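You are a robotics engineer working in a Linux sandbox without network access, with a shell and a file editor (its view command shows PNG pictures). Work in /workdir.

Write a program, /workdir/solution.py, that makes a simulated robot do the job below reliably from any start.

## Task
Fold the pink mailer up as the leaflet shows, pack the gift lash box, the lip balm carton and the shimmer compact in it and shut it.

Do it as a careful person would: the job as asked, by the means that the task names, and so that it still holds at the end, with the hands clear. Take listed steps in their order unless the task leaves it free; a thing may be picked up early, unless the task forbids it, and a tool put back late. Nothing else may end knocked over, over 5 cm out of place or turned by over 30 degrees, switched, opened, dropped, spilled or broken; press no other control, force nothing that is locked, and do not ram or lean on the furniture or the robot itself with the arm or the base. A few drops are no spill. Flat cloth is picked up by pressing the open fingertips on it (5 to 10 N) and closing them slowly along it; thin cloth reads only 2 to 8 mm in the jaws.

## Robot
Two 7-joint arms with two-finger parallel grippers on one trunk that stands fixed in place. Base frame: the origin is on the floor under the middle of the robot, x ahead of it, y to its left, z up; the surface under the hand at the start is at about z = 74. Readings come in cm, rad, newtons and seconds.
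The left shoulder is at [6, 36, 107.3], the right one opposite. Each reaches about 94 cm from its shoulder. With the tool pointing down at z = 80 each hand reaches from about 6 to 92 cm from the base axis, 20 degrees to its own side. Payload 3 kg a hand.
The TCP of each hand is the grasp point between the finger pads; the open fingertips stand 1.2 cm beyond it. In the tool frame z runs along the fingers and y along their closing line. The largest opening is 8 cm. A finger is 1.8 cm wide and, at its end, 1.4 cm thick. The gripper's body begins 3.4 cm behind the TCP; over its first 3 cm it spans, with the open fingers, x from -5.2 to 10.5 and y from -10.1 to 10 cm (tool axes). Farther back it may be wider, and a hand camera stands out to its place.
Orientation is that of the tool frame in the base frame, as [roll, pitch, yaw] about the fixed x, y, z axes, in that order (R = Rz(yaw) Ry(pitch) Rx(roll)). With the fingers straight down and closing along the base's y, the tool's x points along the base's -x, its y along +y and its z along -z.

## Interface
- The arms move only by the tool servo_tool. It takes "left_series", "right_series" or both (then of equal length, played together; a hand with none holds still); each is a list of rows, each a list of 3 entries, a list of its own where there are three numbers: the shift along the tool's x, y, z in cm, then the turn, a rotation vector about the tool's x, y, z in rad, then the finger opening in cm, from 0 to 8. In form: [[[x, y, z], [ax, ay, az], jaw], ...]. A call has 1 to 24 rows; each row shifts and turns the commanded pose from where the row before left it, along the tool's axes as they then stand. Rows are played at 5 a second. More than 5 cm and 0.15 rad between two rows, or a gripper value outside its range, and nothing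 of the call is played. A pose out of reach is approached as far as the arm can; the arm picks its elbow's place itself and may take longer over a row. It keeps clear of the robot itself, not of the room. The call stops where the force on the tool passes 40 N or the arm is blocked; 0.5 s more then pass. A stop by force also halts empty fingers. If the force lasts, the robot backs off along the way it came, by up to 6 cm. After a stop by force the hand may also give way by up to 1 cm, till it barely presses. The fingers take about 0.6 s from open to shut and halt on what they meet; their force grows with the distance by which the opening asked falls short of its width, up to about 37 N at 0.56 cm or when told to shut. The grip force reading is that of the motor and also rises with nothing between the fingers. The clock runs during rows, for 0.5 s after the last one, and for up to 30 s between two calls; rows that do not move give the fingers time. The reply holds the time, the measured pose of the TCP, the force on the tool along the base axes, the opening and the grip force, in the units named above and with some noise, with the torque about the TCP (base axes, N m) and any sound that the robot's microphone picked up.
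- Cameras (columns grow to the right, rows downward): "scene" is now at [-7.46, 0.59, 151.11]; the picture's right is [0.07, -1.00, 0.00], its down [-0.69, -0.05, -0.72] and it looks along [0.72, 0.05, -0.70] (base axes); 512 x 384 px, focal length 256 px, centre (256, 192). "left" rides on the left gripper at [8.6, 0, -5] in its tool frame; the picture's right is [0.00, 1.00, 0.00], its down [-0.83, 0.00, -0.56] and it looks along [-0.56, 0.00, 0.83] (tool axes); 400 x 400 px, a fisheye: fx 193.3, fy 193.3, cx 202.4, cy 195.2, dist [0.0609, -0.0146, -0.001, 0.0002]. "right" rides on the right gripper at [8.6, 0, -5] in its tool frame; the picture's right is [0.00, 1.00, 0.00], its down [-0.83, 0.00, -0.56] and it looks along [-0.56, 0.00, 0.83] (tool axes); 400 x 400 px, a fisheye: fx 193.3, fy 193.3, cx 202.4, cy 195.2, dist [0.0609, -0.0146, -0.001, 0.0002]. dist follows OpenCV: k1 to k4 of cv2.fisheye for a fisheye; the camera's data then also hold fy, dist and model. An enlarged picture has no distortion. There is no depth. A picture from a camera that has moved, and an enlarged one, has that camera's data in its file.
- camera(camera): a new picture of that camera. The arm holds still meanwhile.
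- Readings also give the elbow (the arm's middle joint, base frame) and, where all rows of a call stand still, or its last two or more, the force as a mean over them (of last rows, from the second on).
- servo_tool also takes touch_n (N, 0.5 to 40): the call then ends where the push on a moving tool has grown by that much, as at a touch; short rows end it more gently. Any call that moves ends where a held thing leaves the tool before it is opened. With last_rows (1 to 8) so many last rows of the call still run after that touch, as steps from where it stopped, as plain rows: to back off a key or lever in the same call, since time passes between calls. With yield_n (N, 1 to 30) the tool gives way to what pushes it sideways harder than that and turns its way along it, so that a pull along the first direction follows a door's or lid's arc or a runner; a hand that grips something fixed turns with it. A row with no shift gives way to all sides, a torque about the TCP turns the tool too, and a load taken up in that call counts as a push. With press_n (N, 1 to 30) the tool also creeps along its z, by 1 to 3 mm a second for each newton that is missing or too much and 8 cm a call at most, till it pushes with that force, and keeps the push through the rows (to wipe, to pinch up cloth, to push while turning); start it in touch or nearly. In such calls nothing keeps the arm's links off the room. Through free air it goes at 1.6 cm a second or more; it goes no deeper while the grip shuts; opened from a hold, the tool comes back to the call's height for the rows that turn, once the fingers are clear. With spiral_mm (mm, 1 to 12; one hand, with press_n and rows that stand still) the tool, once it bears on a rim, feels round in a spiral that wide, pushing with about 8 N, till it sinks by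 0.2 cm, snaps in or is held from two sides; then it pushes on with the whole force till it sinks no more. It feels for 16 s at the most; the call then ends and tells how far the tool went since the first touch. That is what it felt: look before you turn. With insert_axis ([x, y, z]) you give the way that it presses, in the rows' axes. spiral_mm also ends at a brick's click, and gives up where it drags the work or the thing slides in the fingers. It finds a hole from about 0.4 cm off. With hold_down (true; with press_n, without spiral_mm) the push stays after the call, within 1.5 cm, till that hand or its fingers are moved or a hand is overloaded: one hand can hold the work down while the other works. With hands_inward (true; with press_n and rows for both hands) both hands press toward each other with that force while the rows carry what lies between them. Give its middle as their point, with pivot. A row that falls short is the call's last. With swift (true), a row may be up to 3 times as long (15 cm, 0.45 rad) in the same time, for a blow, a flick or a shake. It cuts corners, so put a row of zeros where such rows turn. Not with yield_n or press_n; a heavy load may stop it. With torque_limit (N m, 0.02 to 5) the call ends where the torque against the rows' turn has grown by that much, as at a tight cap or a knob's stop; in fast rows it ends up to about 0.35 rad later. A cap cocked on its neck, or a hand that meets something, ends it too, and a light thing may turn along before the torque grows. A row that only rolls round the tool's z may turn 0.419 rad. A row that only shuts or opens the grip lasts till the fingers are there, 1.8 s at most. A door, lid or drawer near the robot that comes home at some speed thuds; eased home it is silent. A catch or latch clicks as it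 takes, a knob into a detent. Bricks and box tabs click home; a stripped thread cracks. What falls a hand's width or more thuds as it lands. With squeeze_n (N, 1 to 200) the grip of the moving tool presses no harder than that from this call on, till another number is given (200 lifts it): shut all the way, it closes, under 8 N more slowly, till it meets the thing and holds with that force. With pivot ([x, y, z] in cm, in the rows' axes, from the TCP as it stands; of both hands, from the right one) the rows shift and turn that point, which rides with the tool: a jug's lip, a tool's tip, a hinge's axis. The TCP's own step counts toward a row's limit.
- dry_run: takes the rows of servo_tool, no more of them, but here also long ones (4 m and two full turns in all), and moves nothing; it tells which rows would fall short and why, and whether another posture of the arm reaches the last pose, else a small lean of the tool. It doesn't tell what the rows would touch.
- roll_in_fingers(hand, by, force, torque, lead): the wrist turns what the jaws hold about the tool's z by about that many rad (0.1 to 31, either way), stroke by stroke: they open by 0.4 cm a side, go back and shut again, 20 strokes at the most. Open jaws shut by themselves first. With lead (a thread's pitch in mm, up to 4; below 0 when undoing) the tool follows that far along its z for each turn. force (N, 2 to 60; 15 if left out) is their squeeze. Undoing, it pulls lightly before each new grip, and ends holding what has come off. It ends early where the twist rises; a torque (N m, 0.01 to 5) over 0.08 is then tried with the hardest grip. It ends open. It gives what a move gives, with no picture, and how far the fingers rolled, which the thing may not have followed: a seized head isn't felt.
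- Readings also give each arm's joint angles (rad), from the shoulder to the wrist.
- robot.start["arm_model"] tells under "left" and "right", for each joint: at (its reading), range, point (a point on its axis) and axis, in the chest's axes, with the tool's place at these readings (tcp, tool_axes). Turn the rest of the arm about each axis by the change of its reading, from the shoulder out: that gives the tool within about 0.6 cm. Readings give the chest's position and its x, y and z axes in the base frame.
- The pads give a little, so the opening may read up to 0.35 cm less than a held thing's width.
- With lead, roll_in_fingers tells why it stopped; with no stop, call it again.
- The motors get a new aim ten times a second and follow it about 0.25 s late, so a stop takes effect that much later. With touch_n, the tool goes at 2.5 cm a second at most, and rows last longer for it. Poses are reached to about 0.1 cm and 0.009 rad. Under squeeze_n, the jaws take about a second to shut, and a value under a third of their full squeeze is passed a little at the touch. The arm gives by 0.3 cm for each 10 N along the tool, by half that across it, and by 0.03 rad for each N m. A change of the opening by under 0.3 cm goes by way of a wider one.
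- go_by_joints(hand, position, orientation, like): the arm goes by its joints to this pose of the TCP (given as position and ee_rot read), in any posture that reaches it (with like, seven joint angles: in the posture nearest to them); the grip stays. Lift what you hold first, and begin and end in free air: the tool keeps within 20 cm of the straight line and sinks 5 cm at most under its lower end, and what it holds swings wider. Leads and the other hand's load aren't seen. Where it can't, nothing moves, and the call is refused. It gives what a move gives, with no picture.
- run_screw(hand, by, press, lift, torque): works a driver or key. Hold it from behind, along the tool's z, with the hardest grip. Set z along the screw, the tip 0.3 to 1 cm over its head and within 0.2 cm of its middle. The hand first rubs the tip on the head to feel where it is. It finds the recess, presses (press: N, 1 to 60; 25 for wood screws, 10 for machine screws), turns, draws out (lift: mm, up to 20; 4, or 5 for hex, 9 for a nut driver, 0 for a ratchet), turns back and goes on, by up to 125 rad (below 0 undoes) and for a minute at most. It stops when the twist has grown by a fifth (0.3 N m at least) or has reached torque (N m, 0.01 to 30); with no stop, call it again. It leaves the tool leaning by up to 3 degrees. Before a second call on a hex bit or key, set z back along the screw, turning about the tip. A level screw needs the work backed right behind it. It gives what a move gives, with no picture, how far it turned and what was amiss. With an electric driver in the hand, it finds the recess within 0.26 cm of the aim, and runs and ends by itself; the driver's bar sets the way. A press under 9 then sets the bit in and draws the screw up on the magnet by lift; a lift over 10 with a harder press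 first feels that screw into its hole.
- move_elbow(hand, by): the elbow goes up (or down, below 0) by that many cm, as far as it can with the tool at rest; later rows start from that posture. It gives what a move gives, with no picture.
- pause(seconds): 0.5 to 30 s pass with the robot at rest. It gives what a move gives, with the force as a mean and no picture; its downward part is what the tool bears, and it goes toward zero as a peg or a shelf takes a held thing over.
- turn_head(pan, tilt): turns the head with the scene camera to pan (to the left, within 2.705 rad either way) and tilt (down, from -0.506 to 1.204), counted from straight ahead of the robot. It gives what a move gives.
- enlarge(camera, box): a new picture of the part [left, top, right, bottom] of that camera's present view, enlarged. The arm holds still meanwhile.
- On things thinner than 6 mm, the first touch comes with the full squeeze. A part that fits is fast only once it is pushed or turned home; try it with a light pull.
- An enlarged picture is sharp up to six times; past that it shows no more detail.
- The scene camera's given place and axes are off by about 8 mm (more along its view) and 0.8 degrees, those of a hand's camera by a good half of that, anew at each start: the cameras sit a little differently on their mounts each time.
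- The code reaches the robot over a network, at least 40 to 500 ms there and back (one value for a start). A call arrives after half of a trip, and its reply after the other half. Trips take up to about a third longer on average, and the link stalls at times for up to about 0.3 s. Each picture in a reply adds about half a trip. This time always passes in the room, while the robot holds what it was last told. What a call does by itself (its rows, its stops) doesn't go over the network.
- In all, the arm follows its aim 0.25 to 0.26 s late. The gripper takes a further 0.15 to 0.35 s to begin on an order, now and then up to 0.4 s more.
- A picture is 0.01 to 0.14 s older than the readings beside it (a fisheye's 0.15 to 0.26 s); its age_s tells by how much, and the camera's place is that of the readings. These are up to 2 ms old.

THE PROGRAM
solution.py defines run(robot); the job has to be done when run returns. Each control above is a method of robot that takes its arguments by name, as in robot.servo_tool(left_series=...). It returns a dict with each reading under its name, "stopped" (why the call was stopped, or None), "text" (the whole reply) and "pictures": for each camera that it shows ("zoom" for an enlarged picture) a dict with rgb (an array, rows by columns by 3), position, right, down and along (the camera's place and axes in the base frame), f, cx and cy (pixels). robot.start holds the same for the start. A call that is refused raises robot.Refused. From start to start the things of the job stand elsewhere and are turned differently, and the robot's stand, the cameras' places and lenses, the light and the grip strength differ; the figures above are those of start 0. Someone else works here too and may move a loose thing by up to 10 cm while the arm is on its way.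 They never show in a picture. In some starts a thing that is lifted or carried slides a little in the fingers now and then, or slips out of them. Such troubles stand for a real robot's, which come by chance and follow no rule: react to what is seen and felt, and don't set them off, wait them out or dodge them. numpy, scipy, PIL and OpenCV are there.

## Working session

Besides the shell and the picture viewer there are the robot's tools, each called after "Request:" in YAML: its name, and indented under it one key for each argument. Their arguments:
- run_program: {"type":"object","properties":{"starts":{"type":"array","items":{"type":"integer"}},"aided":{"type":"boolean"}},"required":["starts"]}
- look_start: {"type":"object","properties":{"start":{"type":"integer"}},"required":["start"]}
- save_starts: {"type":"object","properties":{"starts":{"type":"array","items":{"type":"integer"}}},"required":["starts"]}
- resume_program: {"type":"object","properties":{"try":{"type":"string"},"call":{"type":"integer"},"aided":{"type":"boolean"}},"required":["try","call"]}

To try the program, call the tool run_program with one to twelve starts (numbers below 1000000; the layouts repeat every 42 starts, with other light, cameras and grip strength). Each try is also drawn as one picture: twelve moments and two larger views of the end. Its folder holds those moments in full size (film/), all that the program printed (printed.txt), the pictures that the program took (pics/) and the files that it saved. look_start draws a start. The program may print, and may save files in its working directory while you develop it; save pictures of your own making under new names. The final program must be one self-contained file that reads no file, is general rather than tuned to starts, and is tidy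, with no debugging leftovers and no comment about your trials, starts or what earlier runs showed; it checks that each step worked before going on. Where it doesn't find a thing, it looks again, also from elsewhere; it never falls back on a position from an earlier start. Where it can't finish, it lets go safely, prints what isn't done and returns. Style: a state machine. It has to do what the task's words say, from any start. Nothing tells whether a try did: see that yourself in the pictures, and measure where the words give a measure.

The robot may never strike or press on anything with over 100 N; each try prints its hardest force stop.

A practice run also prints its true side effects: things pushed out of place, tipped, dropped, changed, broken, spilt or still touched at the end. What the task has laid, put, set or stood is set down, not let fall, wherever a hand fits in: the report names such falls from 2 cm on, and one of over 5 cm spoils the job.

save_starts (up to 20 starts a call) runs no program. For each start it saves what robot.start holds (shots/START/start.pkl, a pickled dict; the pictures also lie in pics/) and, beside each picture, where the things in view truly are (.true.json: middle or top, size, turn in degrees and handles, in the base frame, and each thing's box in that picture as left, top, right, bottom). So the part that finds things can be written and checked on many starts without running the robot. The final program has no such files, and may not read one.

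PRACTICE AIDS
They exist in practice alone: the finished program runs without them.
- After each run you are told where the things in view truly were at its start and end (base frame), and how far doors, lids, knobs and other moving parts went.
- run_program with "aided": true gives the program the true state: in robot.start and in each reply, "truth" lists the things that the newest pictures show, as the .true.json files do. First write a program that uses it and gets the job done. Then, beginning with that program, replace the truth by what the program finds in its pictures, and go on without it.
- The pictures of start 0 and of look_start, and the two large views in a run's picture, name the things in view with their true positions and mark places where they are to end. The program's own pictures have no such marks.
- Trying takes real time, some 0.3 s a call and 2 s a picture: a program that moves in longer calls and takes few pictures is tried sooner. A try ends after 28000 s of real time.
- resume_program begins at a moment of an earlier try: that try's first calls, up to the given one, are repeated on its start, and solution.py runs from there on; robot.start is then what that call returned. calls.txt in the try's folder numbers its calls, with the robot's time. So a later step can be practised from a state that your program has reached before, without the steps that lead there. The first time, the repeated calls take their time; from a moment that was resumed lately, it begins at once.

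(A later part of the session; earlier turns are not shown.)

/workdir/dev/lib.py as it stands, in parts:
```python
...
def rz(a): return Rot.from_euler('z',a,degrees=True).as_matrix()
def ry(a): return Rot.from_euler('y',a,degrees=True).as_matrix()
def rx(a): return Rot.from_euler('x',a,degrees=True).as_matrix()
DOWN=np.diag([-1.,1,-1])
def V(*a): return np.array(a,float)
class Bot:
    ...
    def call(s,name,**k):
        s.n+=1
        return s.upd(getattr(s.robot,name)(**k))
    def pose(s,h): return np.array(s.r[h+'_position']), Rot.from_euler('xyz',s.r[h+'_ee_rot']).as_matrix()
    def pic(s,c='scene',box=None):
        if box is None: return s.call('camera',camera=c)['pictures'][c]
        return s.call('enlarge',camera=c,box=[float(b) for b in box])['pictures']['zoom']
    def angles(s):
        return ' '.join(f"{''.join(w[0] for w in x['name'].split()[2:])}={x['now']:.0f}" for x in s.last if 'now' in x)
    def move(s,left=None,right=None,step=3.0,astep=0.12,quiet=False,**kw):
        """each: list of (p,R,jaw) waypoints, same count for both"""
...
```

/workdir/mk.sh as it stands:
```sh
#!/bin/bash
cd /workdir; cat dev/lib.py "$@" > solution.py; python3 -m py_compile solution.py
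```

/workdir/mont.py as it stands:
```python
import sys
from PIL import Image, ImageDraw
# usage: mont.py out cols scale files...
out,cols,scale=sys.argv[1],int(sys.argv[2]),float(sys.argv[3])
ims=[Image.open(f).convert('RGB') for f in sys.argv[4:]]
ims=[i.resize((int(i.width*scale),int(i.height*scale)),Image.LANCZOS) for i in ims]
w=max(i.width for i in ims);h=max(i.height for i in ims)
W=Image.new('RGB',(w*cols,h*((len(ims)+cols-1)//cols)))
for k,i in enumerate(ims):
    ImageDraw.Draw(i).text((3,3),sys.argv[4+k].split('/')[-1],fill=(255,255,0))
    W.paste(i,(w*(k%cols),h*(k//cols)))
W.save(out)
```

Request:
run_program:
  starts: [1]
  aided: true

```text
start 1: the program ran to its end; ended at 43 s after 30 calls; force stops 0; side effects: none; picture: runs/004_start1/film.png
truly, at the start (base frame, cm): pink mailer middle [55.9, 10.0, 74.1], turned -86.0 degrees; gift lash box middle [69.8, -24.9, 75.4], turned -7.0 degrees; pink mailer inside top [56.3, 10.0, 74.3], turned -86.0 degrees; lip balm carton middle [61.1, -23.9, 75.4], turned -7.0 degrees; shimmer compact middle [52.4, -22.8, 75.4], turned -97.0 degrees; pink mailer left back ear middle [64.3, 23.5, 74.1], turned to 0.0 degrees (shut 90.0, open 0.0); pink mailer left lid wing middle [74.1, 23.0, 74.1], turned to 0.0 degrees (shut 90.0, open 0.0); pink mailer left outer wall middle [54.9, 23.4, 74.1], turned to 0.0 degrees (shut 90.0, open 0.0); pink mailer left wall top middle [54.6, 26.9, 74.1], turned to 0.0 degrees (shut 90.0, open 0.0); pink mailer left inner wall middle [54.4, 30.3, 74.1], turned to 0.0 degrees (shut 90.0, open 0.0); pink mailer back wall middle [65.5, 10.7, 74.1], turned to -0.0 degrees (shut 90.0, open 0.0); pink mailer lid middle [74.8, 11.5, 74.1], turned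 to 0.0 degrees (shut 90.0, open 0.0); gift board middle [61.1, -23.9, 74.3], turned -97.0 degrees; pink mailer left front ear middle [45.6, 22.1, 74.1], turned to -0.0 degrees (shut 90.0, open 0.0); pink mailer tuck flap middle [83.8, 12.2, 74.1], turned to -0.0 degrees (shut 90.0, open 0.0); pink mailer front wall middle [46.5, 9.2, 74.1], turned to 0.0 degrees (shut 90.0, open 0.0)
truly, at the end (base frame, cm): pink mailer middle [55.9, 10.0, 74.1], turned -86.0 degrees; gift lash box middle [69.8, -24.9, 75.4], turned -7.0 degrees; pink mailer inside top [56.3, 10.0, 74.3], turned -86.0 degrees; lip balm carton middle [61.1, -23.9, 75.4], turned -7.0 degrees; shimmer compact middle [52.4, -22.8, 75.4], turned -97.0 degrees; pink mailer left inner wall middle [54.4, 30.3, 74.1], turned to 0.0 degrees (shut 90.0, open 0.0); pink mailer left wall top middle [54.6, 26.9, 74.1], turned to 0.0 degrees (shut 90.0, open 0.0); pink mailer left outer wall middle [54.9, 23.4, 74.1], turned to 0.0 degrees (shut 90.0, open 0.0); pink mailer left front ear middle [45.6, 22.1, 74.1], turned to -0.0 degrees (shut 90.0, open 0.0); pink mailer left back ear middle [64.3, 23.5, 74.1], turned to 0.0 degrees (shut 90.0, open 0.0)
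truly, parts that move: pink mailer left back ear turns from 90 (shut) to 0 (open) degrees: 0 at the start, 0 to 0 on the way, 0 at the end; pink mailer left lid wing turns from 90 (shut) to 0 (open) degrees: 0 at the start, 0 to 0 on the way, 0 at the end; pink mailer left outer wall turns from 90 (shut) to 0 (open) degrees: 0 at the start, 0 to 0 on the way, 0 at the end; pink mailer left wall top turns from 90 (shut) to 0 (open) degrees: 0 at the start, 0 to 0 on the way, 0 at the end; pink mailer left inner wall turns from 90 (shut) to 0 (open) degrees: 0 at the start, 0 to 0 on the way, 0 at the end; pink mailer back wall turns from 90 (shut) to 0 (open) degrees: -0 at the start, -0 to -0 on the way, -0 at the end; pink mailer lid turns from 90 (shut) to 0 (open) degrees: 0 at the start, 0 to 0 on the way, 0 at the end; pink mailer left front ear turns from 90 (shut) to 0 (open) degrees: -0 at the start, -0 to -0 on the way, -0 at the end
<class 'list'>
#1 t=2.5 left err [0.08 0.04 0.01] 0.2deg F [0.5, 0.5, 0.4] w 8.02  
#1 t=2.5 right err [0.08 0.02 0.08] 0.2deg F [-0.4, 0.6, -0.1] w 8.01  
dict_keys(['stopped', 'text', 'time_s', 'left_position', 'left_ee_rot', 'left_contact_force', 'left_ft_torque', 'left_width', 'left_finger_force', 'left_joint angles', 'left_elbow', 'right_position', 'right_ee_rot', 'right_contact_force', 'right_ft_torque', 'right_width', 'right_finger_force', 'right_joint angles', 'right_elbow', "left joints allow a turn about the tool's z of", "right joints allow a turn about the tool's z of", 'chest position', 'chest axes', 'head pan, tilt', 'truth', 'pictures']) 12
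#2 t=6.4 left err [-1.68  2.59 -0.17] 2.4deg F [0.0, 0.4, -0.3] w 8.02  
#5 t=10.1 left err [ 0.07 -0.17 -0.08] 0.1deg F [0.4, -1.2, -0.5] w 8.02  
#7 t=12.3 left err [-7.54 -0.15 -0.14] 0.2deg F [0.0, 0.6, 0.6] w 8.02  
#9 t=16.9 left err [-0.23  0.22  0.3 ] 0.1deg F [0.5, 0.0, 0.0] w 8.02  
#11 t=22.1 right err [ 0.07 -0.24 -0.1 ] 0.1deg F [0.1, -0.8, -0.3] w 8.01  
13 [ 45.07  -5.24 119.9 ] [-1.  0. -0.  0.  1. -0.  0. -0. -1.]
#15 t=27.1 right err [-0.01  0.1   0.  ] 0.3deg F [0.1, 0.3, 0.7] w 8.01  
17 [ 44.99  -4.9  120.  ] [-0. -1. -0. -1.  0.  0. -0.  0. -1.]
#19 t=32.1 right err [ 0.   -0.04  0.04] 0.3deg F [-0.8, -0.6, 0.5] w 0.0  
21 [ 45.    -5.04 120.04] [-0.86  0.    0.5   0.    1.   -0.   -0.5  -0.   -0.86]
#23 t=36.3 right err [ 0.   -0.07  0.08] 0.4deg F [-0.3, 0.6, 1.1] w 0.0  
25 [ 45.    -5.07 120.08] [-0.82 -0.01 -0.57 -0.01  1.   -0.01  0.57 -0.   -0.82]
#27 t=41.3 right err [0.   0.04 0.02] 0.6deg F [-0.3, 0.3, -0.1] w 0.0  
29 [ 45.    -4.96 120.02] [-0.01 -0.82 -0.58 -1.   -0.    0.01 -0.01  0.58 -0.82]
```

```bash
cd /workdir; ls runs/004_start1/pics/*.png; python3 mont.py /tmp/m.png 3 1.1 runs/004_start1/pics/0{13,17,21,25,29,14,18,22,26}_zoom.png;  python3 mont.py /tmp/m2.png 2 1.5 runs/004_start1/pics/00{3_left,4_zoom,6_zoom,8_zoom}.png
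```

```text
runs/004_start1/pics/000_left.png
runs/004_start1/pics/000_right.png
runs/004_start1/pics/000_scene.png
runs/004_start1/pics/004_left.png
runs/004_start1/pics/005_zoom.png
runs/004_start1/pics/007_zoom.png
runs/004_start1/pics/010_zoom.png
runs/004_start1/pics/015_scene.png
runs/004_start1/pics/016_zoom.png
runs/004_start1/pics/017_zoom.png
runs/004_start1/pics/019_scene.png
runs/004_start1/pics/020_zoom.png
runs/004_start1/pics/021_zoom.png
runs/004_start1/pics/023_scene.png
runs/004_start1/pics/024_zoom.png
runs/004_start1/pics/025_zoom.png
runs/004_start1/pics/027_scene.png
runs/004_start1/pics/028_zoom.png
runs/004_start1/pics/029_zoom.png
runs/004_start1/pics/031_scene.png
runs/004_start1/pics/032_zoom.png
runs/004_start1/pics/033_zoom.pngTraceback (most recent call last):
  File "/workdir/mont.py", line 5, in <module>
    ims=[Image.open(f).convert('RGB') for f in sys.argv[4:]]
         ~~~~~~~~~~^^^
    fp = builtins.open(filename, "rb")
FileNotFoundError: [Errno 2] No such file or directory: 'runs/004_start1/pics/013_zoom.png'
Traceback (most recent call last):
  File "/workdir/mont.py", line 5, in <module>
    ims=[Image.open(f).convert('RGB') for f in sys.argv[4:]]
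         ~~~~~~~~~~^^^
FileNotFoundError: [Errno 2] No such file or directory: 'runs/004_start1/pics/003_left.png'
```

View /tmp/m.png

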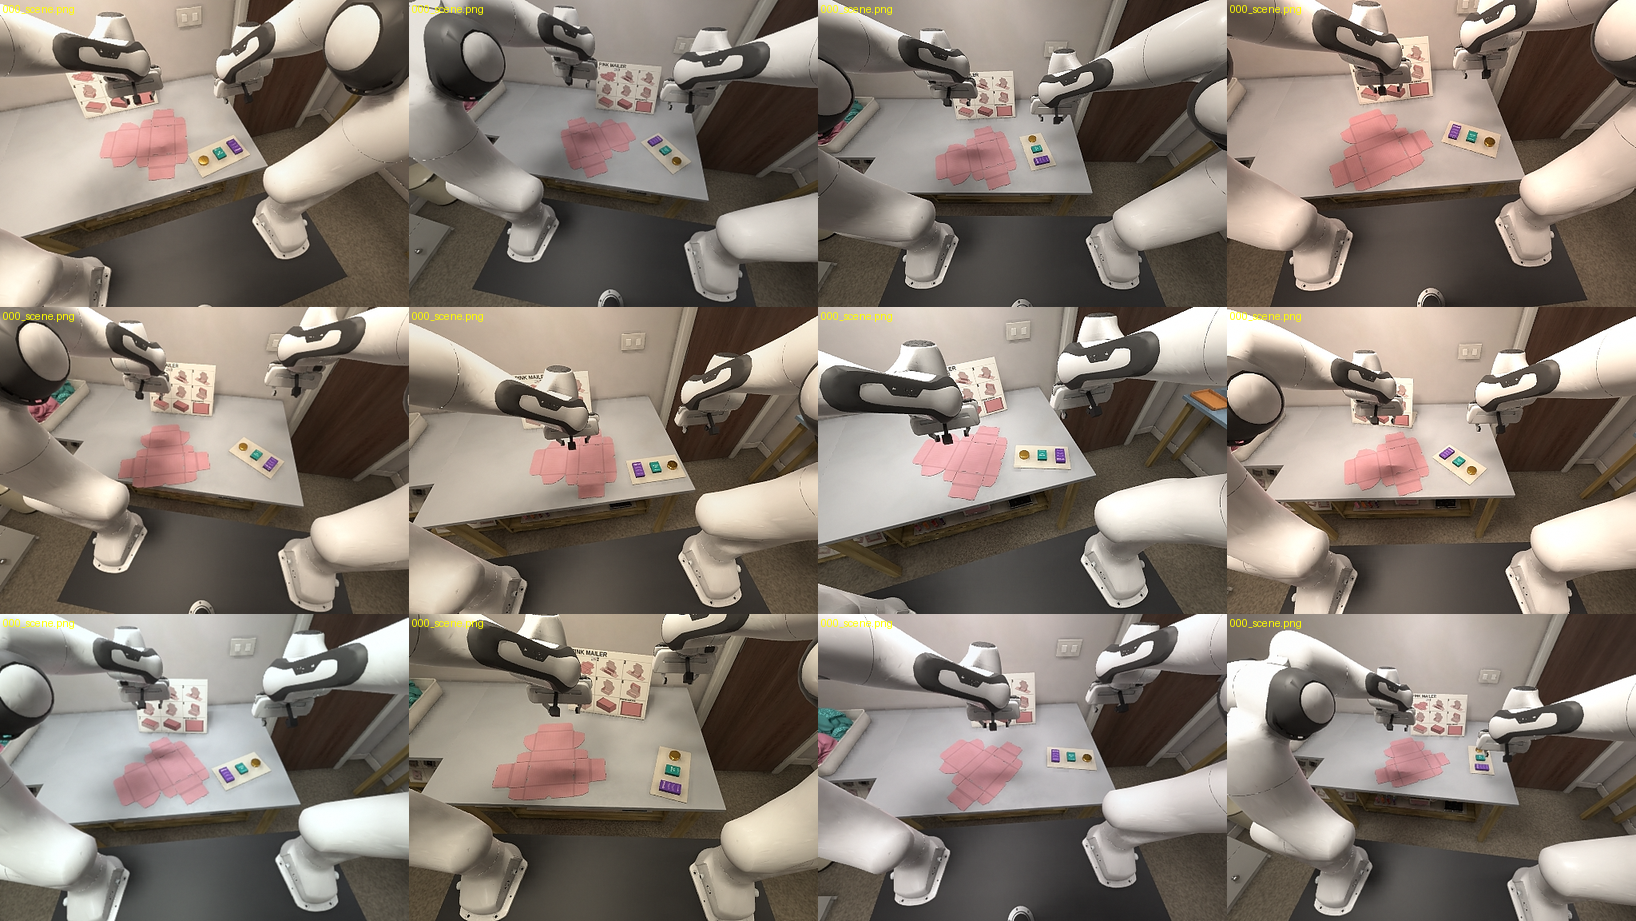

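View /tmp/m2.png

```text
The path /tmp/m2.png does not exist. Please provide a valid path.
```

```bash
cd /workdir; head -16 runs/004_start1/calls.txt; python3 mont.py /tmp/m.png 3 1.1 runs/004_start1/pics/0{16,20,24,28,32,17,21,25,29}_zoom.png;  python3 mont.py /tmp/m2.png 2 1.5 runs/004_start1/pics/0{04_left,05_zoom,07_zoom,10_zoom}.png
```

```text
1 2.5 s servo_tool
2 6.4 s servo_tool
3 6.7 s camera
4 7.2 s enlarge
5 10.1 s servo_tool
6 10.4 s enlarge
7 12.3 s servo_tool
8 12.6 s enlarge
9 16.9 s servo_tool
10 18.3 s turn_head
11 22.1 s servo_tool
12 22.4 s camera
13 22.8 s enlarge
14 23.3 s enlarge
15 27.1 s servo_tool
16 27.4 s camera
```

View /tmp/m.png

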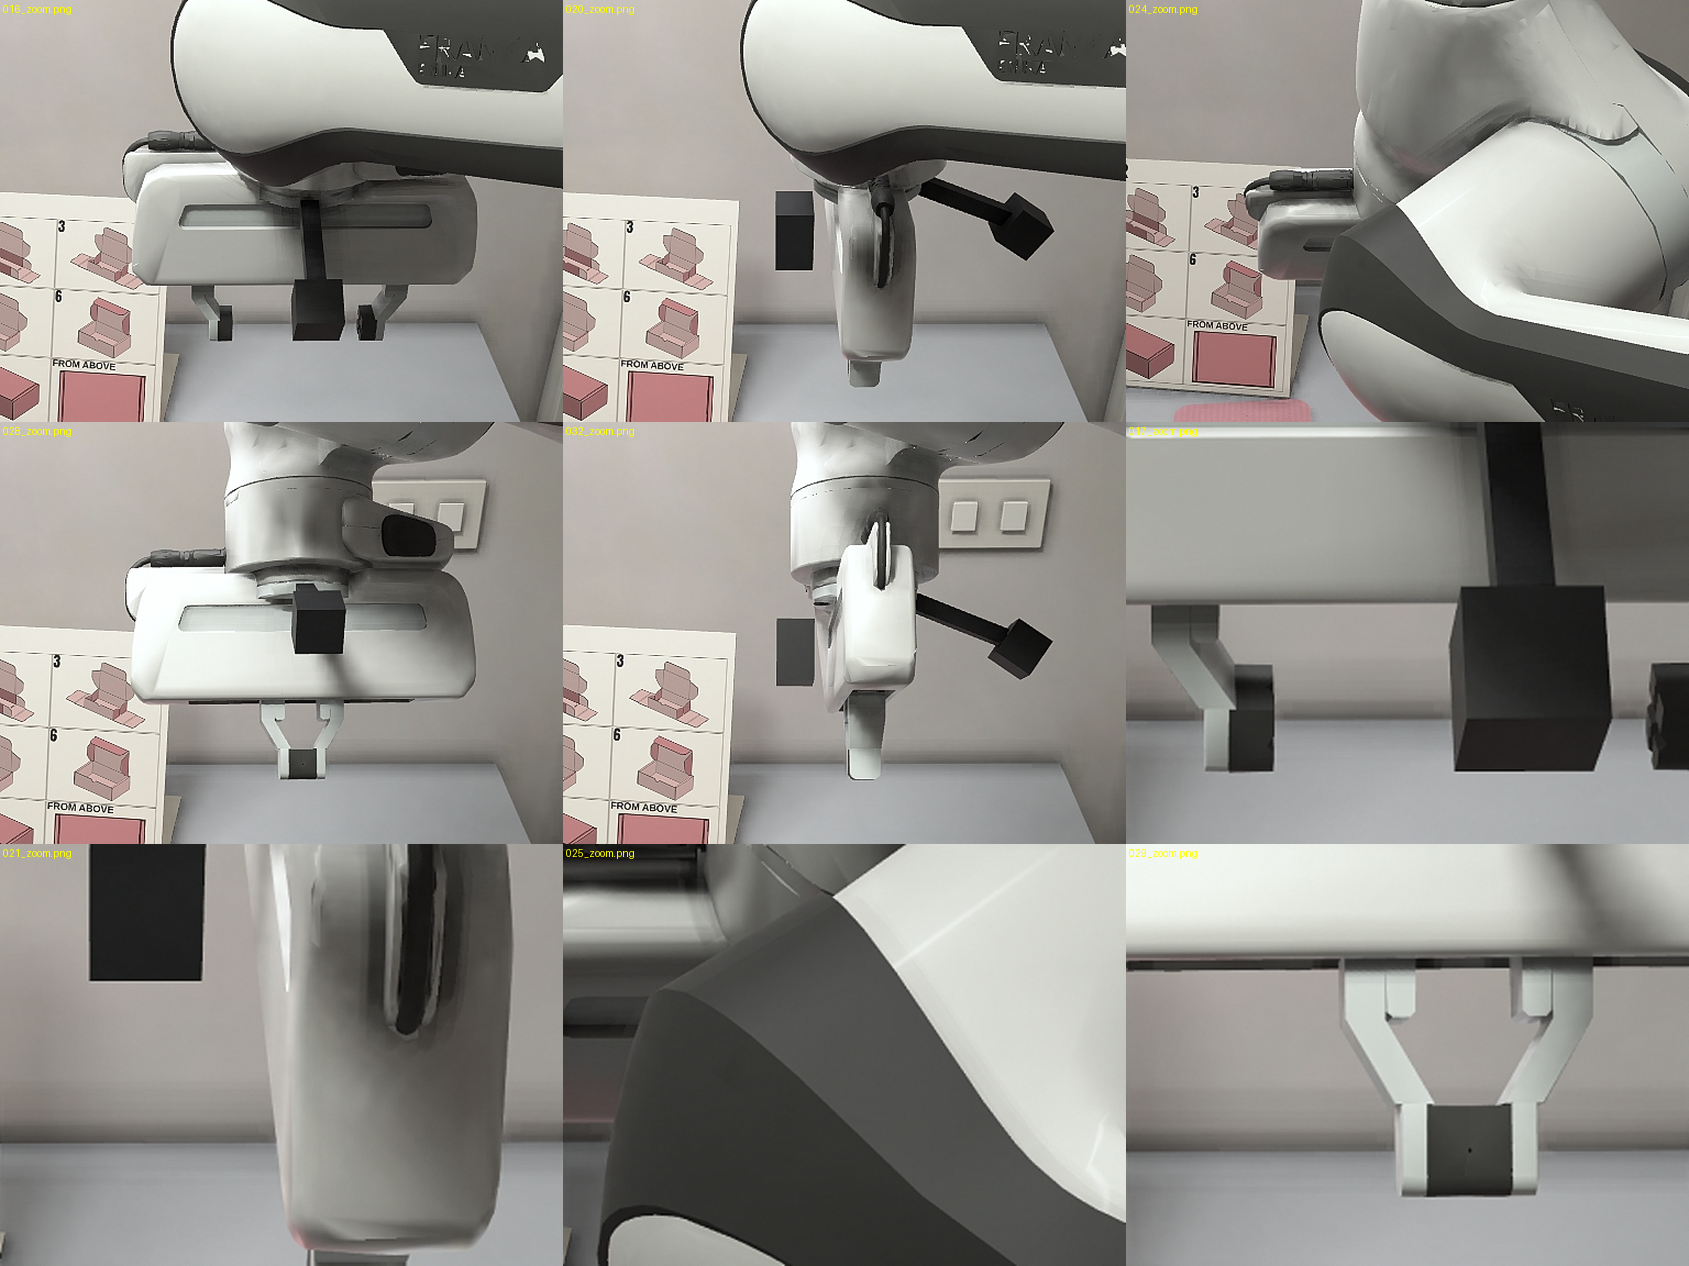

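View /tmp/m2.png

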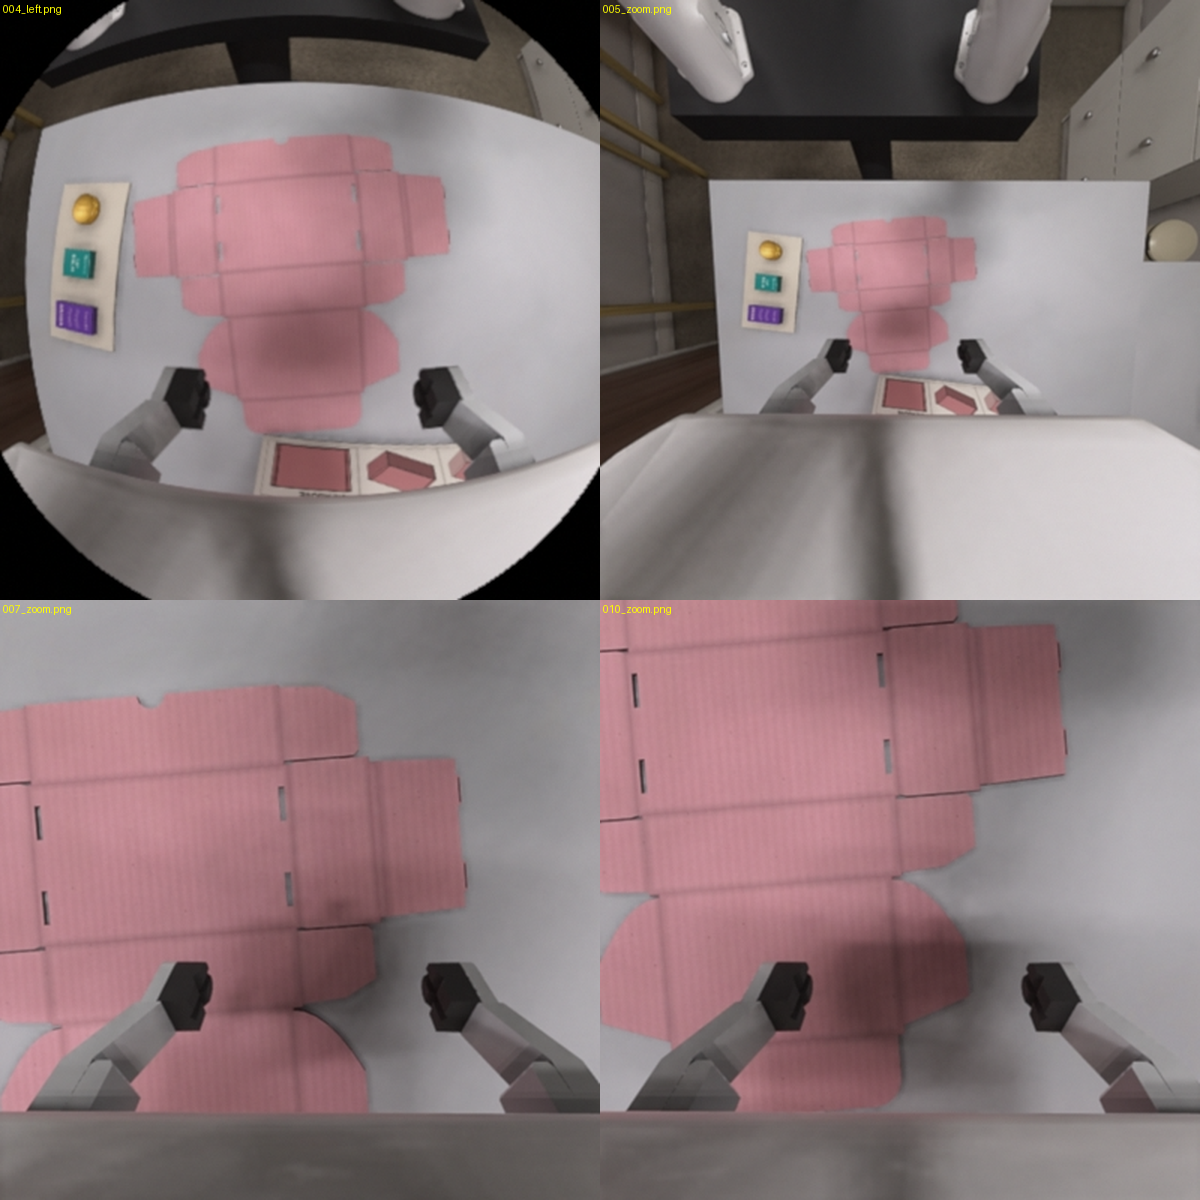

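```bash
cd /workdir; cat > /tmp/rect.py <<'E'
import json,numpy as np,cv2
P=json.load(open('runs/003_start1/pics/009_zoom.json')); im=cv2.imread('runs/003_start1/pics/009_zoom.png')
a=np.radians(-85.6); R=np.array([[np.cos(a),-np.sin(a)],[np.sin(a),np.cos(a)]]); c=np.array([55.9,10.0])
s=25
X,Y=np.meshgrid(np.arange(-27,27,1/s),np.arange(34,-16,-1/s))
W=np.stack([X,Y],-1)@R.T+c
q=np.concatenate([W,np.full(X.shape+(1,),74.25)],-1)-P['position']
z=q@P['along']; u=P['cx']+P['f']*(q@P['right'])/z; v=P['cy']+P['f']*(q@P['down'])/z
o=cv2.remap(im,u.astype('f4')-.5,v.astype('f4')-.5,cv2.INTER_CUBIC)
for x in range(-25,26,5):
    cv2.line(o,(int((x+27)*s),0),(int((x+27)*s),o.shape[0]),(255,0,0),1); cv2.putText(o,str(x),(int((x+27)*s),12),0,.5,(0,0,0))
for y in range(-15,34,5):
    cv2.line(o,(0,int((34-y)*s)),(o.shape[1],int((34-y)*s)),(255,0,0),1); cv2.putText(o,str(y),(0,int((34-y)*s)),0,.5,(0,0,0))
cv2.imwrite('/tmp/m.png',o)
E
python3 /tmp/rect.py
```

```text
(no output)
```

View /tmp/m.png

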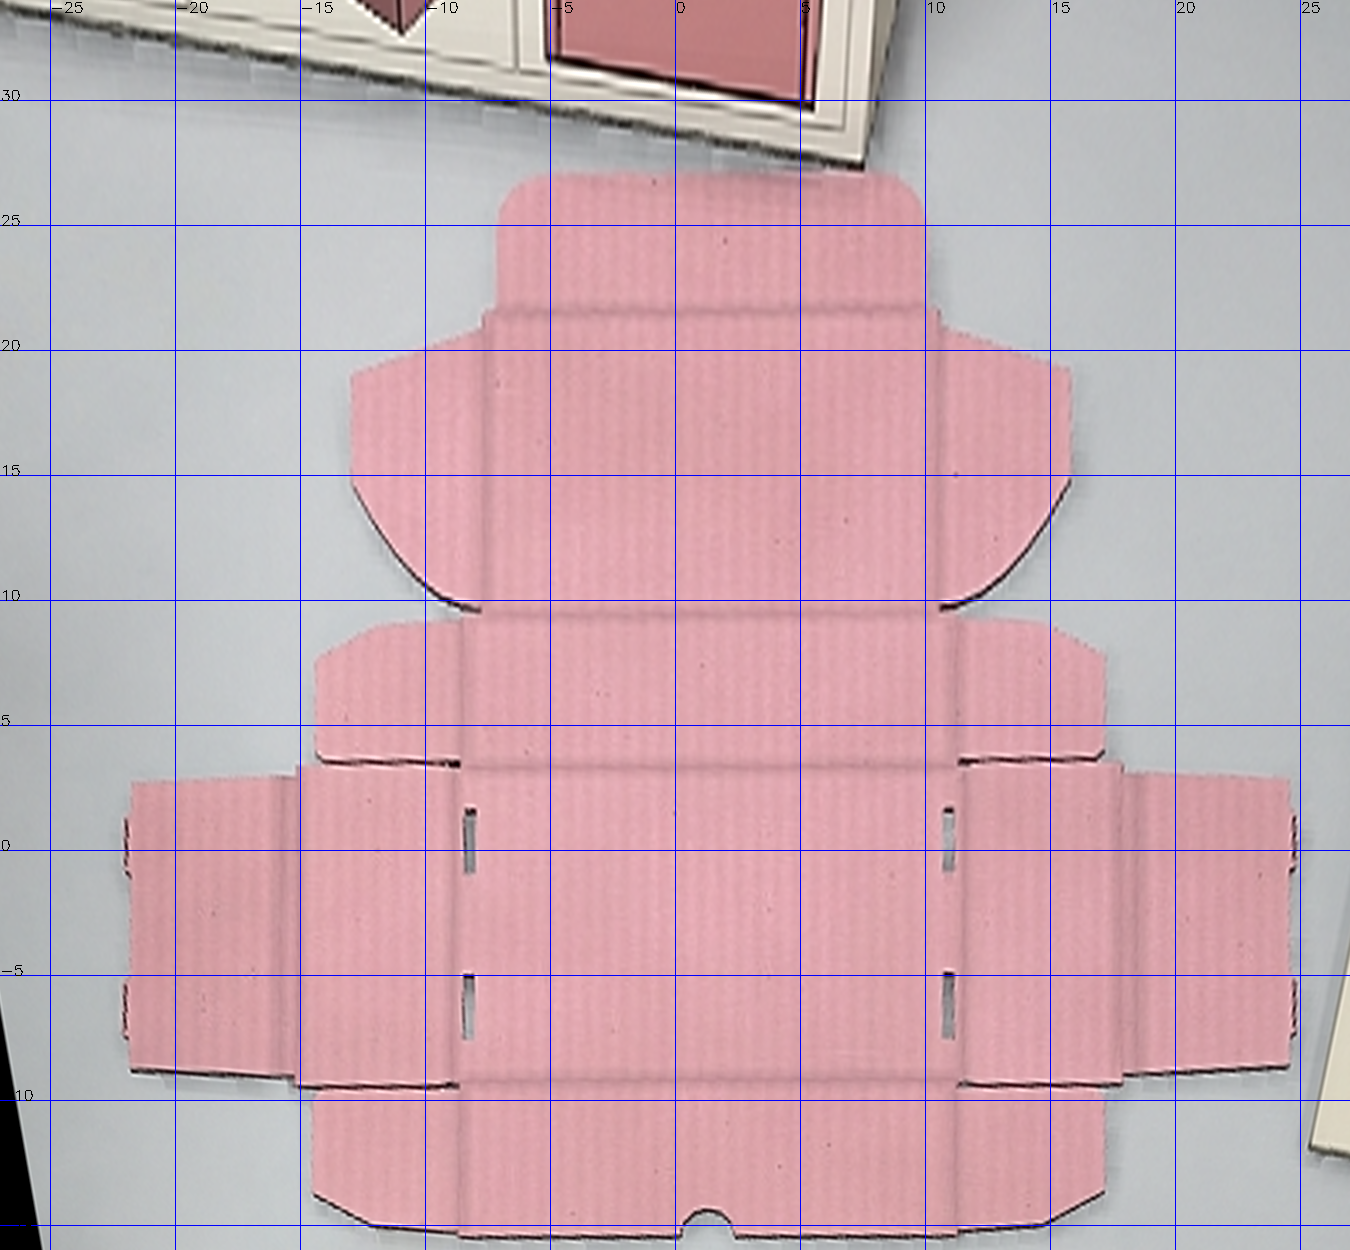

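```bash
cd /workdir
cat >> dev/lib.py <<'E'
PIV={'back wall':(0,6.4),'front wall':(0,-6.4),'left back ear':(-10,9.62),'left front ear':(-10,-9.63),'right back ear':(10,9.62),'right front ear':(10,-9.63),
 'left inner wall':(-17.31,0),'right inner wall':(17.31,0),'left lid wing':(-9.22,18.77),'right lid wing':(9.22,18.77),'left outer wall':(-10.33,0),'right outer wall':(10.33,0),
 'left wall top':(-16.63,0),'right wall top':(16.63,0),'lid':(0,12.7),'tuck flap':(0,25.16)}
class Frame:
    def __init__(s,x,y,yaw): s.o=V(x,y,74); s.yaw=yaw; s.R=rz(yaw)
    def p(s,*a): return s.o+s.R@V(*a).ravel()
    def inv(s,p): return s.R.T@(np.array(p)-s.o)
    def __repr__(s): return f'Frame({s.o[0]:.2f},{s.o[1]:.2f},{s.yaw:.2f})'
def true_frame(b,flat=True):
    A=[(0,0)];B=[b.T['pink mailer']['centre'][:2]]
    for x in b.last:
        n=x['name'][12:]
        if n in PIV and (flat or n in('back wall','front wall','left outer wall','right outer wall')): A.append(PIV[n]);B.append(x['pivot'][:2])
    A=np.array(A,float);B=np.array(B);a=A-A.mean(0);c=B-B.mean(0)
    yaw=np.degrees(np.arctan2((a[:,0]*c[:,1]-a[:,1]*c[:,0]).sum(),(a*c).sum())) if len(A)>2 else b.T['pink mailer']['yaw']
    o=B.mean(0)-rz(yaw)[:2,:2]@A.mean(0)
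    return Frame(o[0],o[1],yaw)
def tool(F,camdir,pitch=0,roll=0):
    """camdir: direction (deg, mailer frame) of tool +x; pitch>0 raises the camera side"""
    return F.R@rz(camdir+180)@DOWN@ry(pitch)@rx(roll)
def at(p,R,off=(0,0,1.2),jaw=0): return (p-R@V(*off),R,jaw)
def snap(b,F,w=26,c=(0,4,3),cam='scene'):
    if not hasattr(b,'cam'): b.cam=b.pic('scene')
    P=b.cam; q=F.p(*c)-P['position']; z=q@P['along']
    u=P['cx']+P['f']*(q@P['right'])/z; v=P['cy']+P['f']*(q@P['down'])/z; w=P['f']*w/z
    r=b.pic('scene',[u-w,v-w*.75,u+w,v+w*.75]); m=b.T['pink mailer']
    print(f'   snap#{b.n}',m['centre'],m['yaw'],m['tilt'],b.angles()); return r
E
cat > dev/e2.py <<'E'
def run(robot):
    b=Bot(robot); F=true_frame(b); print(F)
    Rr=tool(F,-60,0); Rl=tool(F,-90,0)
    b.move(right=[at(F.p(14.5,0,8),Rr)],left=[at(F.p(-5,-14.2,8),Rl)])
    b.move(right=[at(F.p(14.5,0,1),Rr)],left=[at(F.p(-5,-14.2,1),Rl)])
    b.move(right=[at(F.p(14.5,0,-0.5),Rr)],step=0.2,touch_n=3)
    print(b.pose('right')[0])
    r=b.call('servo_tool',right_series=[[[0,0,0],[0,0,0],0]]*5,press_n=15,hold_down=True); print(r['right_position'],r['right_contact_force'])
    b.move(left=[at(F.p(-5,-14.2,-0.5),Rl)],step=0.1,touch_n=2)
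    z=b.pose('left')[0][2]; print('touch',z)
    for k in range(3):
        r=b.call('servo_tool',left_series=[[[0,0,-0.03],[0,0,0],0]]+[[[0,0,0],[0,0,0],0]]*3); print(r['left_position'],r['left_contact_force'])
    r=b.call('servo_tool',left_series=[[[-0.1,0,0],[0,0,0],0]]*15,touch_n=3); print(F.inv(r['left_position']),r['left_contact_force'],r['stopped'],r['right_contact_force'])
    snap(b,F)
    p0=F.inv(r['left_position']); L=6.3
    th0=0
    for th in [5,10,20,30,45,60,75,90]:
        rows=[]
        for t0,t1 in zip(np.linspace(th0,th,4)[:-1],np.linspace(th0,th,4)[1:]):
            t0,t1=np.radians([t0,t1]); rows.append([[float(L*(np.cos(t1)-np.cos(t0))),0,float(-L*(np.sin(t1)-np.sin(t0)))*(1 if th<50 else 0.3)],[0,0,0],0])
        th0=th
        r=b.call('servo_tool',left_series=rows+[[[0,0,0],[0,0,0],0]]*4); print(th,F.inv(r['left_position']),F.R.T@r['left_contact_force'],r['stopped'],r['right_contact_force'])
        snap(b,F)
    p=F.inv(r['left_position'])
    b.move(left=[(F.p(p+V(0,-6,0)),Rl,0)]); snap(b,F)
    b.call('pause',seconds=10); snap(b,F)
    for d in (2,4):
        b.move(left=[(F.p(p+V(0,d,0)),Rl,0)],step=1); snap(b,F)
        b.move(left=[(F.p(p+V(0,-6,0)),Rl,0)]); snap(b,F)
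    b.call('pause',seconds=30); snap(b,F)
E
./mk.sh dev/e2.py
```

```text
(no output)
```

Request:
run_program:
  starts: [1]
  aided: true

```text
start 1: the program ran to its end; ended at 96 s after 41 calls; force stops 0; side effects: pr box right side is still touched; picture: runs/005_start1/film.png
truly, at the start (base frame, cm): pink mailer middle [55.9, 10.0, 74.1], turned -86.0 degrees; gift lash box middle [69.8, -24.9, 75.4], turned -7.0 degrees; pink mailer inside top [56.3, 10.0, 74.3], turned -86.0 degrees; lip balm carton middle [61.1, -23.9, 75.4], turned -7.0 degrees; shimmer compact middle [52.4, -22.8, 75.4], turned -97.0 degrees; pink mailer left back ear middle [64.3, 23.5, 74.1], turned to 0.0 degrees (shut 90.0, open 0.0); pink mailer left lid wing middle [74.1, 23.0, 74.1], turned to 0.0 degrees (shut 90.0, open 0.0); pink mailer left outer wall middle [54.9, 23.4, 74.1], turned to 0.0 degrees (shut 90.0, open 0.0); pink mailer left wall top middle [54.6, 26.9, 74.1], turned to 0.0 degrees (shut 90.0, open 0.0); pink mailer left inner wall middle [54.4, 30.3, 74.1], turned to 0.0 degrees (shut 90.0, open 0.0); pink mailer back wall middle [65.5, 10.7, 74.1], turned to -0.0 degrees (shut 90.0, open 0.0); pink mailer lid middle [74.8, 11.5, 74.1], turned to 0.0 degrees (shut 90.0, open 0.0); gift board middle [61.1, -23.9, 74.3], turned -97.0 degrees; pink mailer left front ear middle [45.6, 22.1, 74.1], turned to -0.0 degrees (shut 90.0, open 0.0); pink mailer tuck flap middle [83.8, 12.2, 74.1], turned to -0.0 degrees (shut 90.0, open 0.0); pink mailer front wall middle [46.5, 9.2, 74.1], turned to 0.0 degrees (shut 90.0, open 0.0)
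truly, at the end (base frame, cm): pink mailer middle [56.3, 10.1, 74.1], turned -86.0 degrees; gift lash box middle [69.8, -24.9, 75.4], turned -7.0 degrees; pink mailer inside top [56.7, 10.1, 74.3], turned -86.0 degrees; lip balm carton middle [61.1, -23.9, 75.4], turned -7.0 degrees; shimmer compact middle [52.4, -22.8, 75.4], turned -97.0 degrees; pink mailer right outer wall middle [57.2, -3.4, 74.1], turned to -0.1 degrees (shut 90.0, open 0.0); pink mailer right wall top middle [57.4, -6.9, 74.1], turned to 0.5 degrees (shut 90.0, open 0.0); pink mailer right inner wall middle [57.6, -10.3, 74.2], turned to -0.0 degrees (shut 90.0, open 0.0); pink mailer front wall middle [46.8, 9.4, 74.2], turned to 0.1 degrees (shut 90.0, open 0.0); pink mailer right back ear middle [66.5, -2.1, 74.1], turned to 0.0 degrees (shut 90.0, open 0.0); pink mailer right front ear middle [47.7, -3.4, 74.2], turned to -0.0 degrees (shut 90.0, open 0.0); pink mailer left front ear middle [46.0, 22.3, 74.2], turned to -0.0 degrees (shut 90.0, open 0.0); pink mailer left outer wall middle [55.4, 23.6, 74.2], turned to -0.0 degrees (shut 90.0, open 0.0); pink mailer back wall middle [65.8, 10.7, 74.1], turned to 0.0 degrees (shut 90.0, open 0.0); pink mailer left wall top middle [55.1, 27.0, 74.1], turned to -0.0 degrees (shut 90.0, open 0.0); pink mailer right lid wing middle [76.1, -0.2, 74.1], turned to 0.0 degrees (shut 90.0, open 0.0)
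truly, parts that move: pink mailer left back ear turns from 90 (shut) to 0 (open) degrees: 0 at the start, 0 to 0 on the way, -0 at the end; pink mailer left lid wing turns from 90 (shut) to 0 (open) degrees: 0 at the start, 0 to 0 on the way, 0 at the end; pink mailer left outer wall turns from 90 (shut) to 0 (open) degrees: 0 at the start, 0 to 0 on the way, -0 at the end; pink mailer left wall top turns from 90 (shut) to 0 (open) degrees: 0 at the start, 0 to 0 on the way, -0 at the end; pink mailer left inner wall turns from 90 (shut) to 0 (open) degrees: 0 at the start, 0 to 0 on the way, 0 at the end; pink mailer back wall turns from 90 (shut) to 0 (open) degrees: -0 at the start, -0 to -0 on the way, 0 at the end; pink mailer lid turns from 90 (shut) to 0 (open) degrees: 0 at the start, 0 to 0 on the way, 0 at the end; pink mailer left front ear turns from 90 (shut) to 0 (open) degrees: -0 at the start, -0 to -0 on the way, -0 at the end
] [ 0.06 -0.51 -0.1 ] None [-1.4, -1.2, 15.6]
   snap#13 [56.3, 10.1, 74.1] -86.0 0 row=-0 rwt=0 riw=-0 fw=0 lfe=0 rbe=0 rfe=0 low=-0 bw=0 lwt=-0 rlw=0
10 [ -4.97 -13.23   2.35] [ 0.48 -0.24  0.1 ] None [-1.0, -1.4, 15.0]
   snap#15 [56.3, 10.1, 74.1] -86.0 0 row=-0 rwt=0 riw=-0 fw=0 lfe=0 rbe=0 rfe=0 low=-0 bw=0 lwt=-0 rlw=0
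20 [ -5.   -12.89   3.43] [0.15 0.69 0.8 ] None [-1.0, -1.4, 16.2]
   snap#17 [56.3, 10.1, 74.1] -86.0 0 row=-0 rwt=0 riw=-0 fw=0 lfe=0 rbe=0 rfe=0 low=-0 bw=0 lwt=-0 rlw=0
30 [ -5.   -12.54   4.46] [ 0.38 -0.23 -0.5 ] None [-1.2, 0.0, 15.8]
   snap#19 [56.3, 10.1, 74.1] -86.0 0 row=-0 rwt=0 riw=-0 fw=0 rbe=0 rfe=0 lfe=0 low=-0 bw=0 lwt=-0 rlw=0
45 [ -5.04 -11.46   5.77] [ 0.21 -1.12  0.4 ] None [-1.6, -1.1, 14.6]
   snap#21 [56.3, 10.1, 74.1] -86.0 0 row=-0 rwt=0 riw=-0 fw=0 rbe=0 rfe=0 lfe=0 low=-0 bw=0 lwt=-0 rlw=0
60 [ -5.   -10.19   6.07] [-0.62  1.05  0.1 ] None [-1.5, -1.9, 16.4]
   snap#23 [56.3, 10.1, 74.1] -86.0 0 row=-0 rwt=0 riw=-0 fw=0 rbe=0 rfe=0 lfe=-0 low=-0 lwt=-0 bw=0 rlw=0
75 [-4.95 -8.63  6.19] [-0.27 -0.88  0.5 ] None [-2.0, -0.9, 15.6]
   snap#25 [56.3, 10.1, 74.1] -86.0 0 row=-0 rwt=0 riw=-0 fw=0 rbe=0 rfe=0 lfe=-0 low=-0 lwt=-0 bw=0 liw=0
90 [-4.94 -7.04  6.26] [0.1 1.3 0.3] None [-1.6, -1.4, 15.4]
   snap#27 [56.3, 10.1, 74.1] -86.0 0 row=-0 rwt=0 riw=-0 fw=0 rbe=0 rfe=0 lfe=-0 low=-0 lwt=-0 bw=0 liw=0
#28 t=42.6 left err [-0.07 -0.07 -0.03] 0.2deg F [0.6, -0.3, 0.7] w 0.02  
   snap#29 [56.3, 10.1, 74.1] -86.0 0 row=-0 rwt=0 riw=-0 fw=0 rbe=0 rfe=0 lfe=-0 low=-0 bw=0 lwt=-0 rlw=0
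   snap#31 [56.3, 10.1, 74.1] -86.0 0 row=-0 rwt=0 riw=-0 fw=0 rbe=0 rfe=0 lfe=-0 low=-0 bw=0 lwt=-0 rlw=0
#32 t=56.9 left err [-0.03  0.15  0.06] 0.3deg F [-0.3, 0.5, 0.5] w 0.02  
   snap#33 [56.3, 10.1, 74.1] -86.0 0 row=-0 rwt=0 riw=-0 fw=0 rbe=0 rfe=0 lfe=-0 low=-0 lwt=-0 bw=0 liw=0
#34 t=58.7 left err [ 0.06 -0.01 -0.06] 0.6deg F [0.5, 0.5, -0.4] w 0.02  
   snap#35 [56.3, 10.1, 74.1] -86.0 0 row=-0 rwt=0 riw=-0 fw=0 rbe=0 rfe=0 lfe=-0 low=-0 bw=0 lwt=-0 rlw=0
#36 t=62.0 left err [ 0.03 -0.08  0.04] 0.1deg F [0.3, -0.9, 0.6] w 0.02  
   snap#37 [56.3, 10.1, 74.1] -86.0 0 row=-0 rwt=0 riw=-0 rbe=0 rfe=-0 fw=0 low=-0 lfe=-0 lwt=-0 bw=0 lbe=-0
#38 t=64.1 left err [-0.11  0.16 -0.13] 0.3deg F [0.2, -0.1, -1.1] w 0.02  
   snap#39 [56.3, 10.1, 74.1] -86.0 0 row=-0 rwt=0 riw=-0 fw=0 rbe=0 rfe=-0 lfe=-0 low=-0 bw=0 lwt=-0 rlw=0
   snap#41 [56.3, 10.1, 74.1] -86.0 0 row=-0 rwt=0 riw=-0 fw=0 rbe=0 rfe=-0 lfe=-0 low=-0 bw=0 lwt=-0 rlw=0
```

```bash
cd /workdir; head -22 runs/005_start1/printed.txt; python3 mont.py /tmp/m.png 2 1.3 $(ls runs/005_start1/pics/*zoom.png | head -2)
```

```text
Frame(55.95,9.99,-85.55)
#1 t=2.9 left err [-0.14 -0.03 -0.08] 0.3deg F [0.3, -0.7, -1.4] w 0.02  
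#1 t=2.9 right err [-0.01  0.02 -0.14] 0.2deg F [0.2, 0.2, 0.6] w 0.0  
#2 t=4.3 left err [ 0.1  -0.11 -0.03] 0.5deg F [-0.1, 0.4, -0.3] w 0.02  
#2 t=4.3 right err [-0.12  0.    0.07] 0.3deg F [-0.4, -1.0, 0.9] w 0.0  
#3 t=6.3 right err [ 0.08 -0.06  0.83] 0.4deg F [0.3, -0.4, -1.0] w 0.0 stopped in row 6 (right hand): the force on the tool changed by as much as was asked; the commanded pose now lies on the row's line, as far along as the tool got 
[57.15 -4.52 75.53]
[57.18, -4.49, 75.51] [-5.2, -2.0, 14.6]
#5 t=11.3 left err [-0.04  0.    0.55] 0.5deg F [0.3, -0.4, 0.7] w 0.02 stopped in row 12 (left hand): the force on the tool changed by as much as was asked; the commanded pose now lies on the row's line, as far along as the tool got 
touch 75.25
[41.44, 13.89, 75.26] [0.1, 0.3, 0.3]
[41.44, 13.89, 75.26] [-0.2, 0.1, 0.0]
[41.39, 13.78, 75.26] [-1.3, 0.6, 0.1]
[ -4.96 -13.27   1.32] [0.6, -0.2, -0.7] stopped in row 11 (left hand): the force on the tool changed by as much as was asked; the commanded pose now lies on the row's line, as far along as the tool got [-2.3, -1.6, 16.1]
   snap#11 [56.3, 10.1, 74.1] -86.0 0 row=-0 rwt=0 riw=-0 fw=0 lfe=0 rbe=0 rfe=0 low=-0 bw=0 lwt=-0 rlw=0
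5 [ -4.96 -13.3    1.81] [ 0.06 -0.51 -0.1 ] None [-1.4, -1.2, 15.6]
   snap#13 [56.3, 10.1, 74.1] -86.0 0 row=-0 rwt=0 riw=-0 fw=0 lfe=0 rbe=0 rfe=0 low=-0 bw=0 lwt=-0 rlw=0
10 [ -4.97 -13.23   2.35] [ 0.48 -0.24  0.1 ] None [-1.0, -1.4, 15.0]
   snap#15 [56.3, 10.1, 74.1] -86.0 0 row=-0 rwt=0 riw=-0 fw=0 lfe=0 rbe=0 rfe=0 low=-0 bw=0 lwt=-0 rlw=0
20 [ -5.   -12.89   3.43] [0.15 0.69 0.8 ] None [-1.0, -1.4, 16.2]
   snap#17 [56.3, 10.1, 74.1] -86.0 0 row=-0 rwt=0 riw=-0 fw=0 lfe=0 rbe=0 rfe=0 low=-0 bw=0 lwt=-0 rlw=0
30 [ -5.   -12.54   4.46] [ 0.38 -0.23 -0.5 ] None [-1.2, 0.0, 15.8]
```

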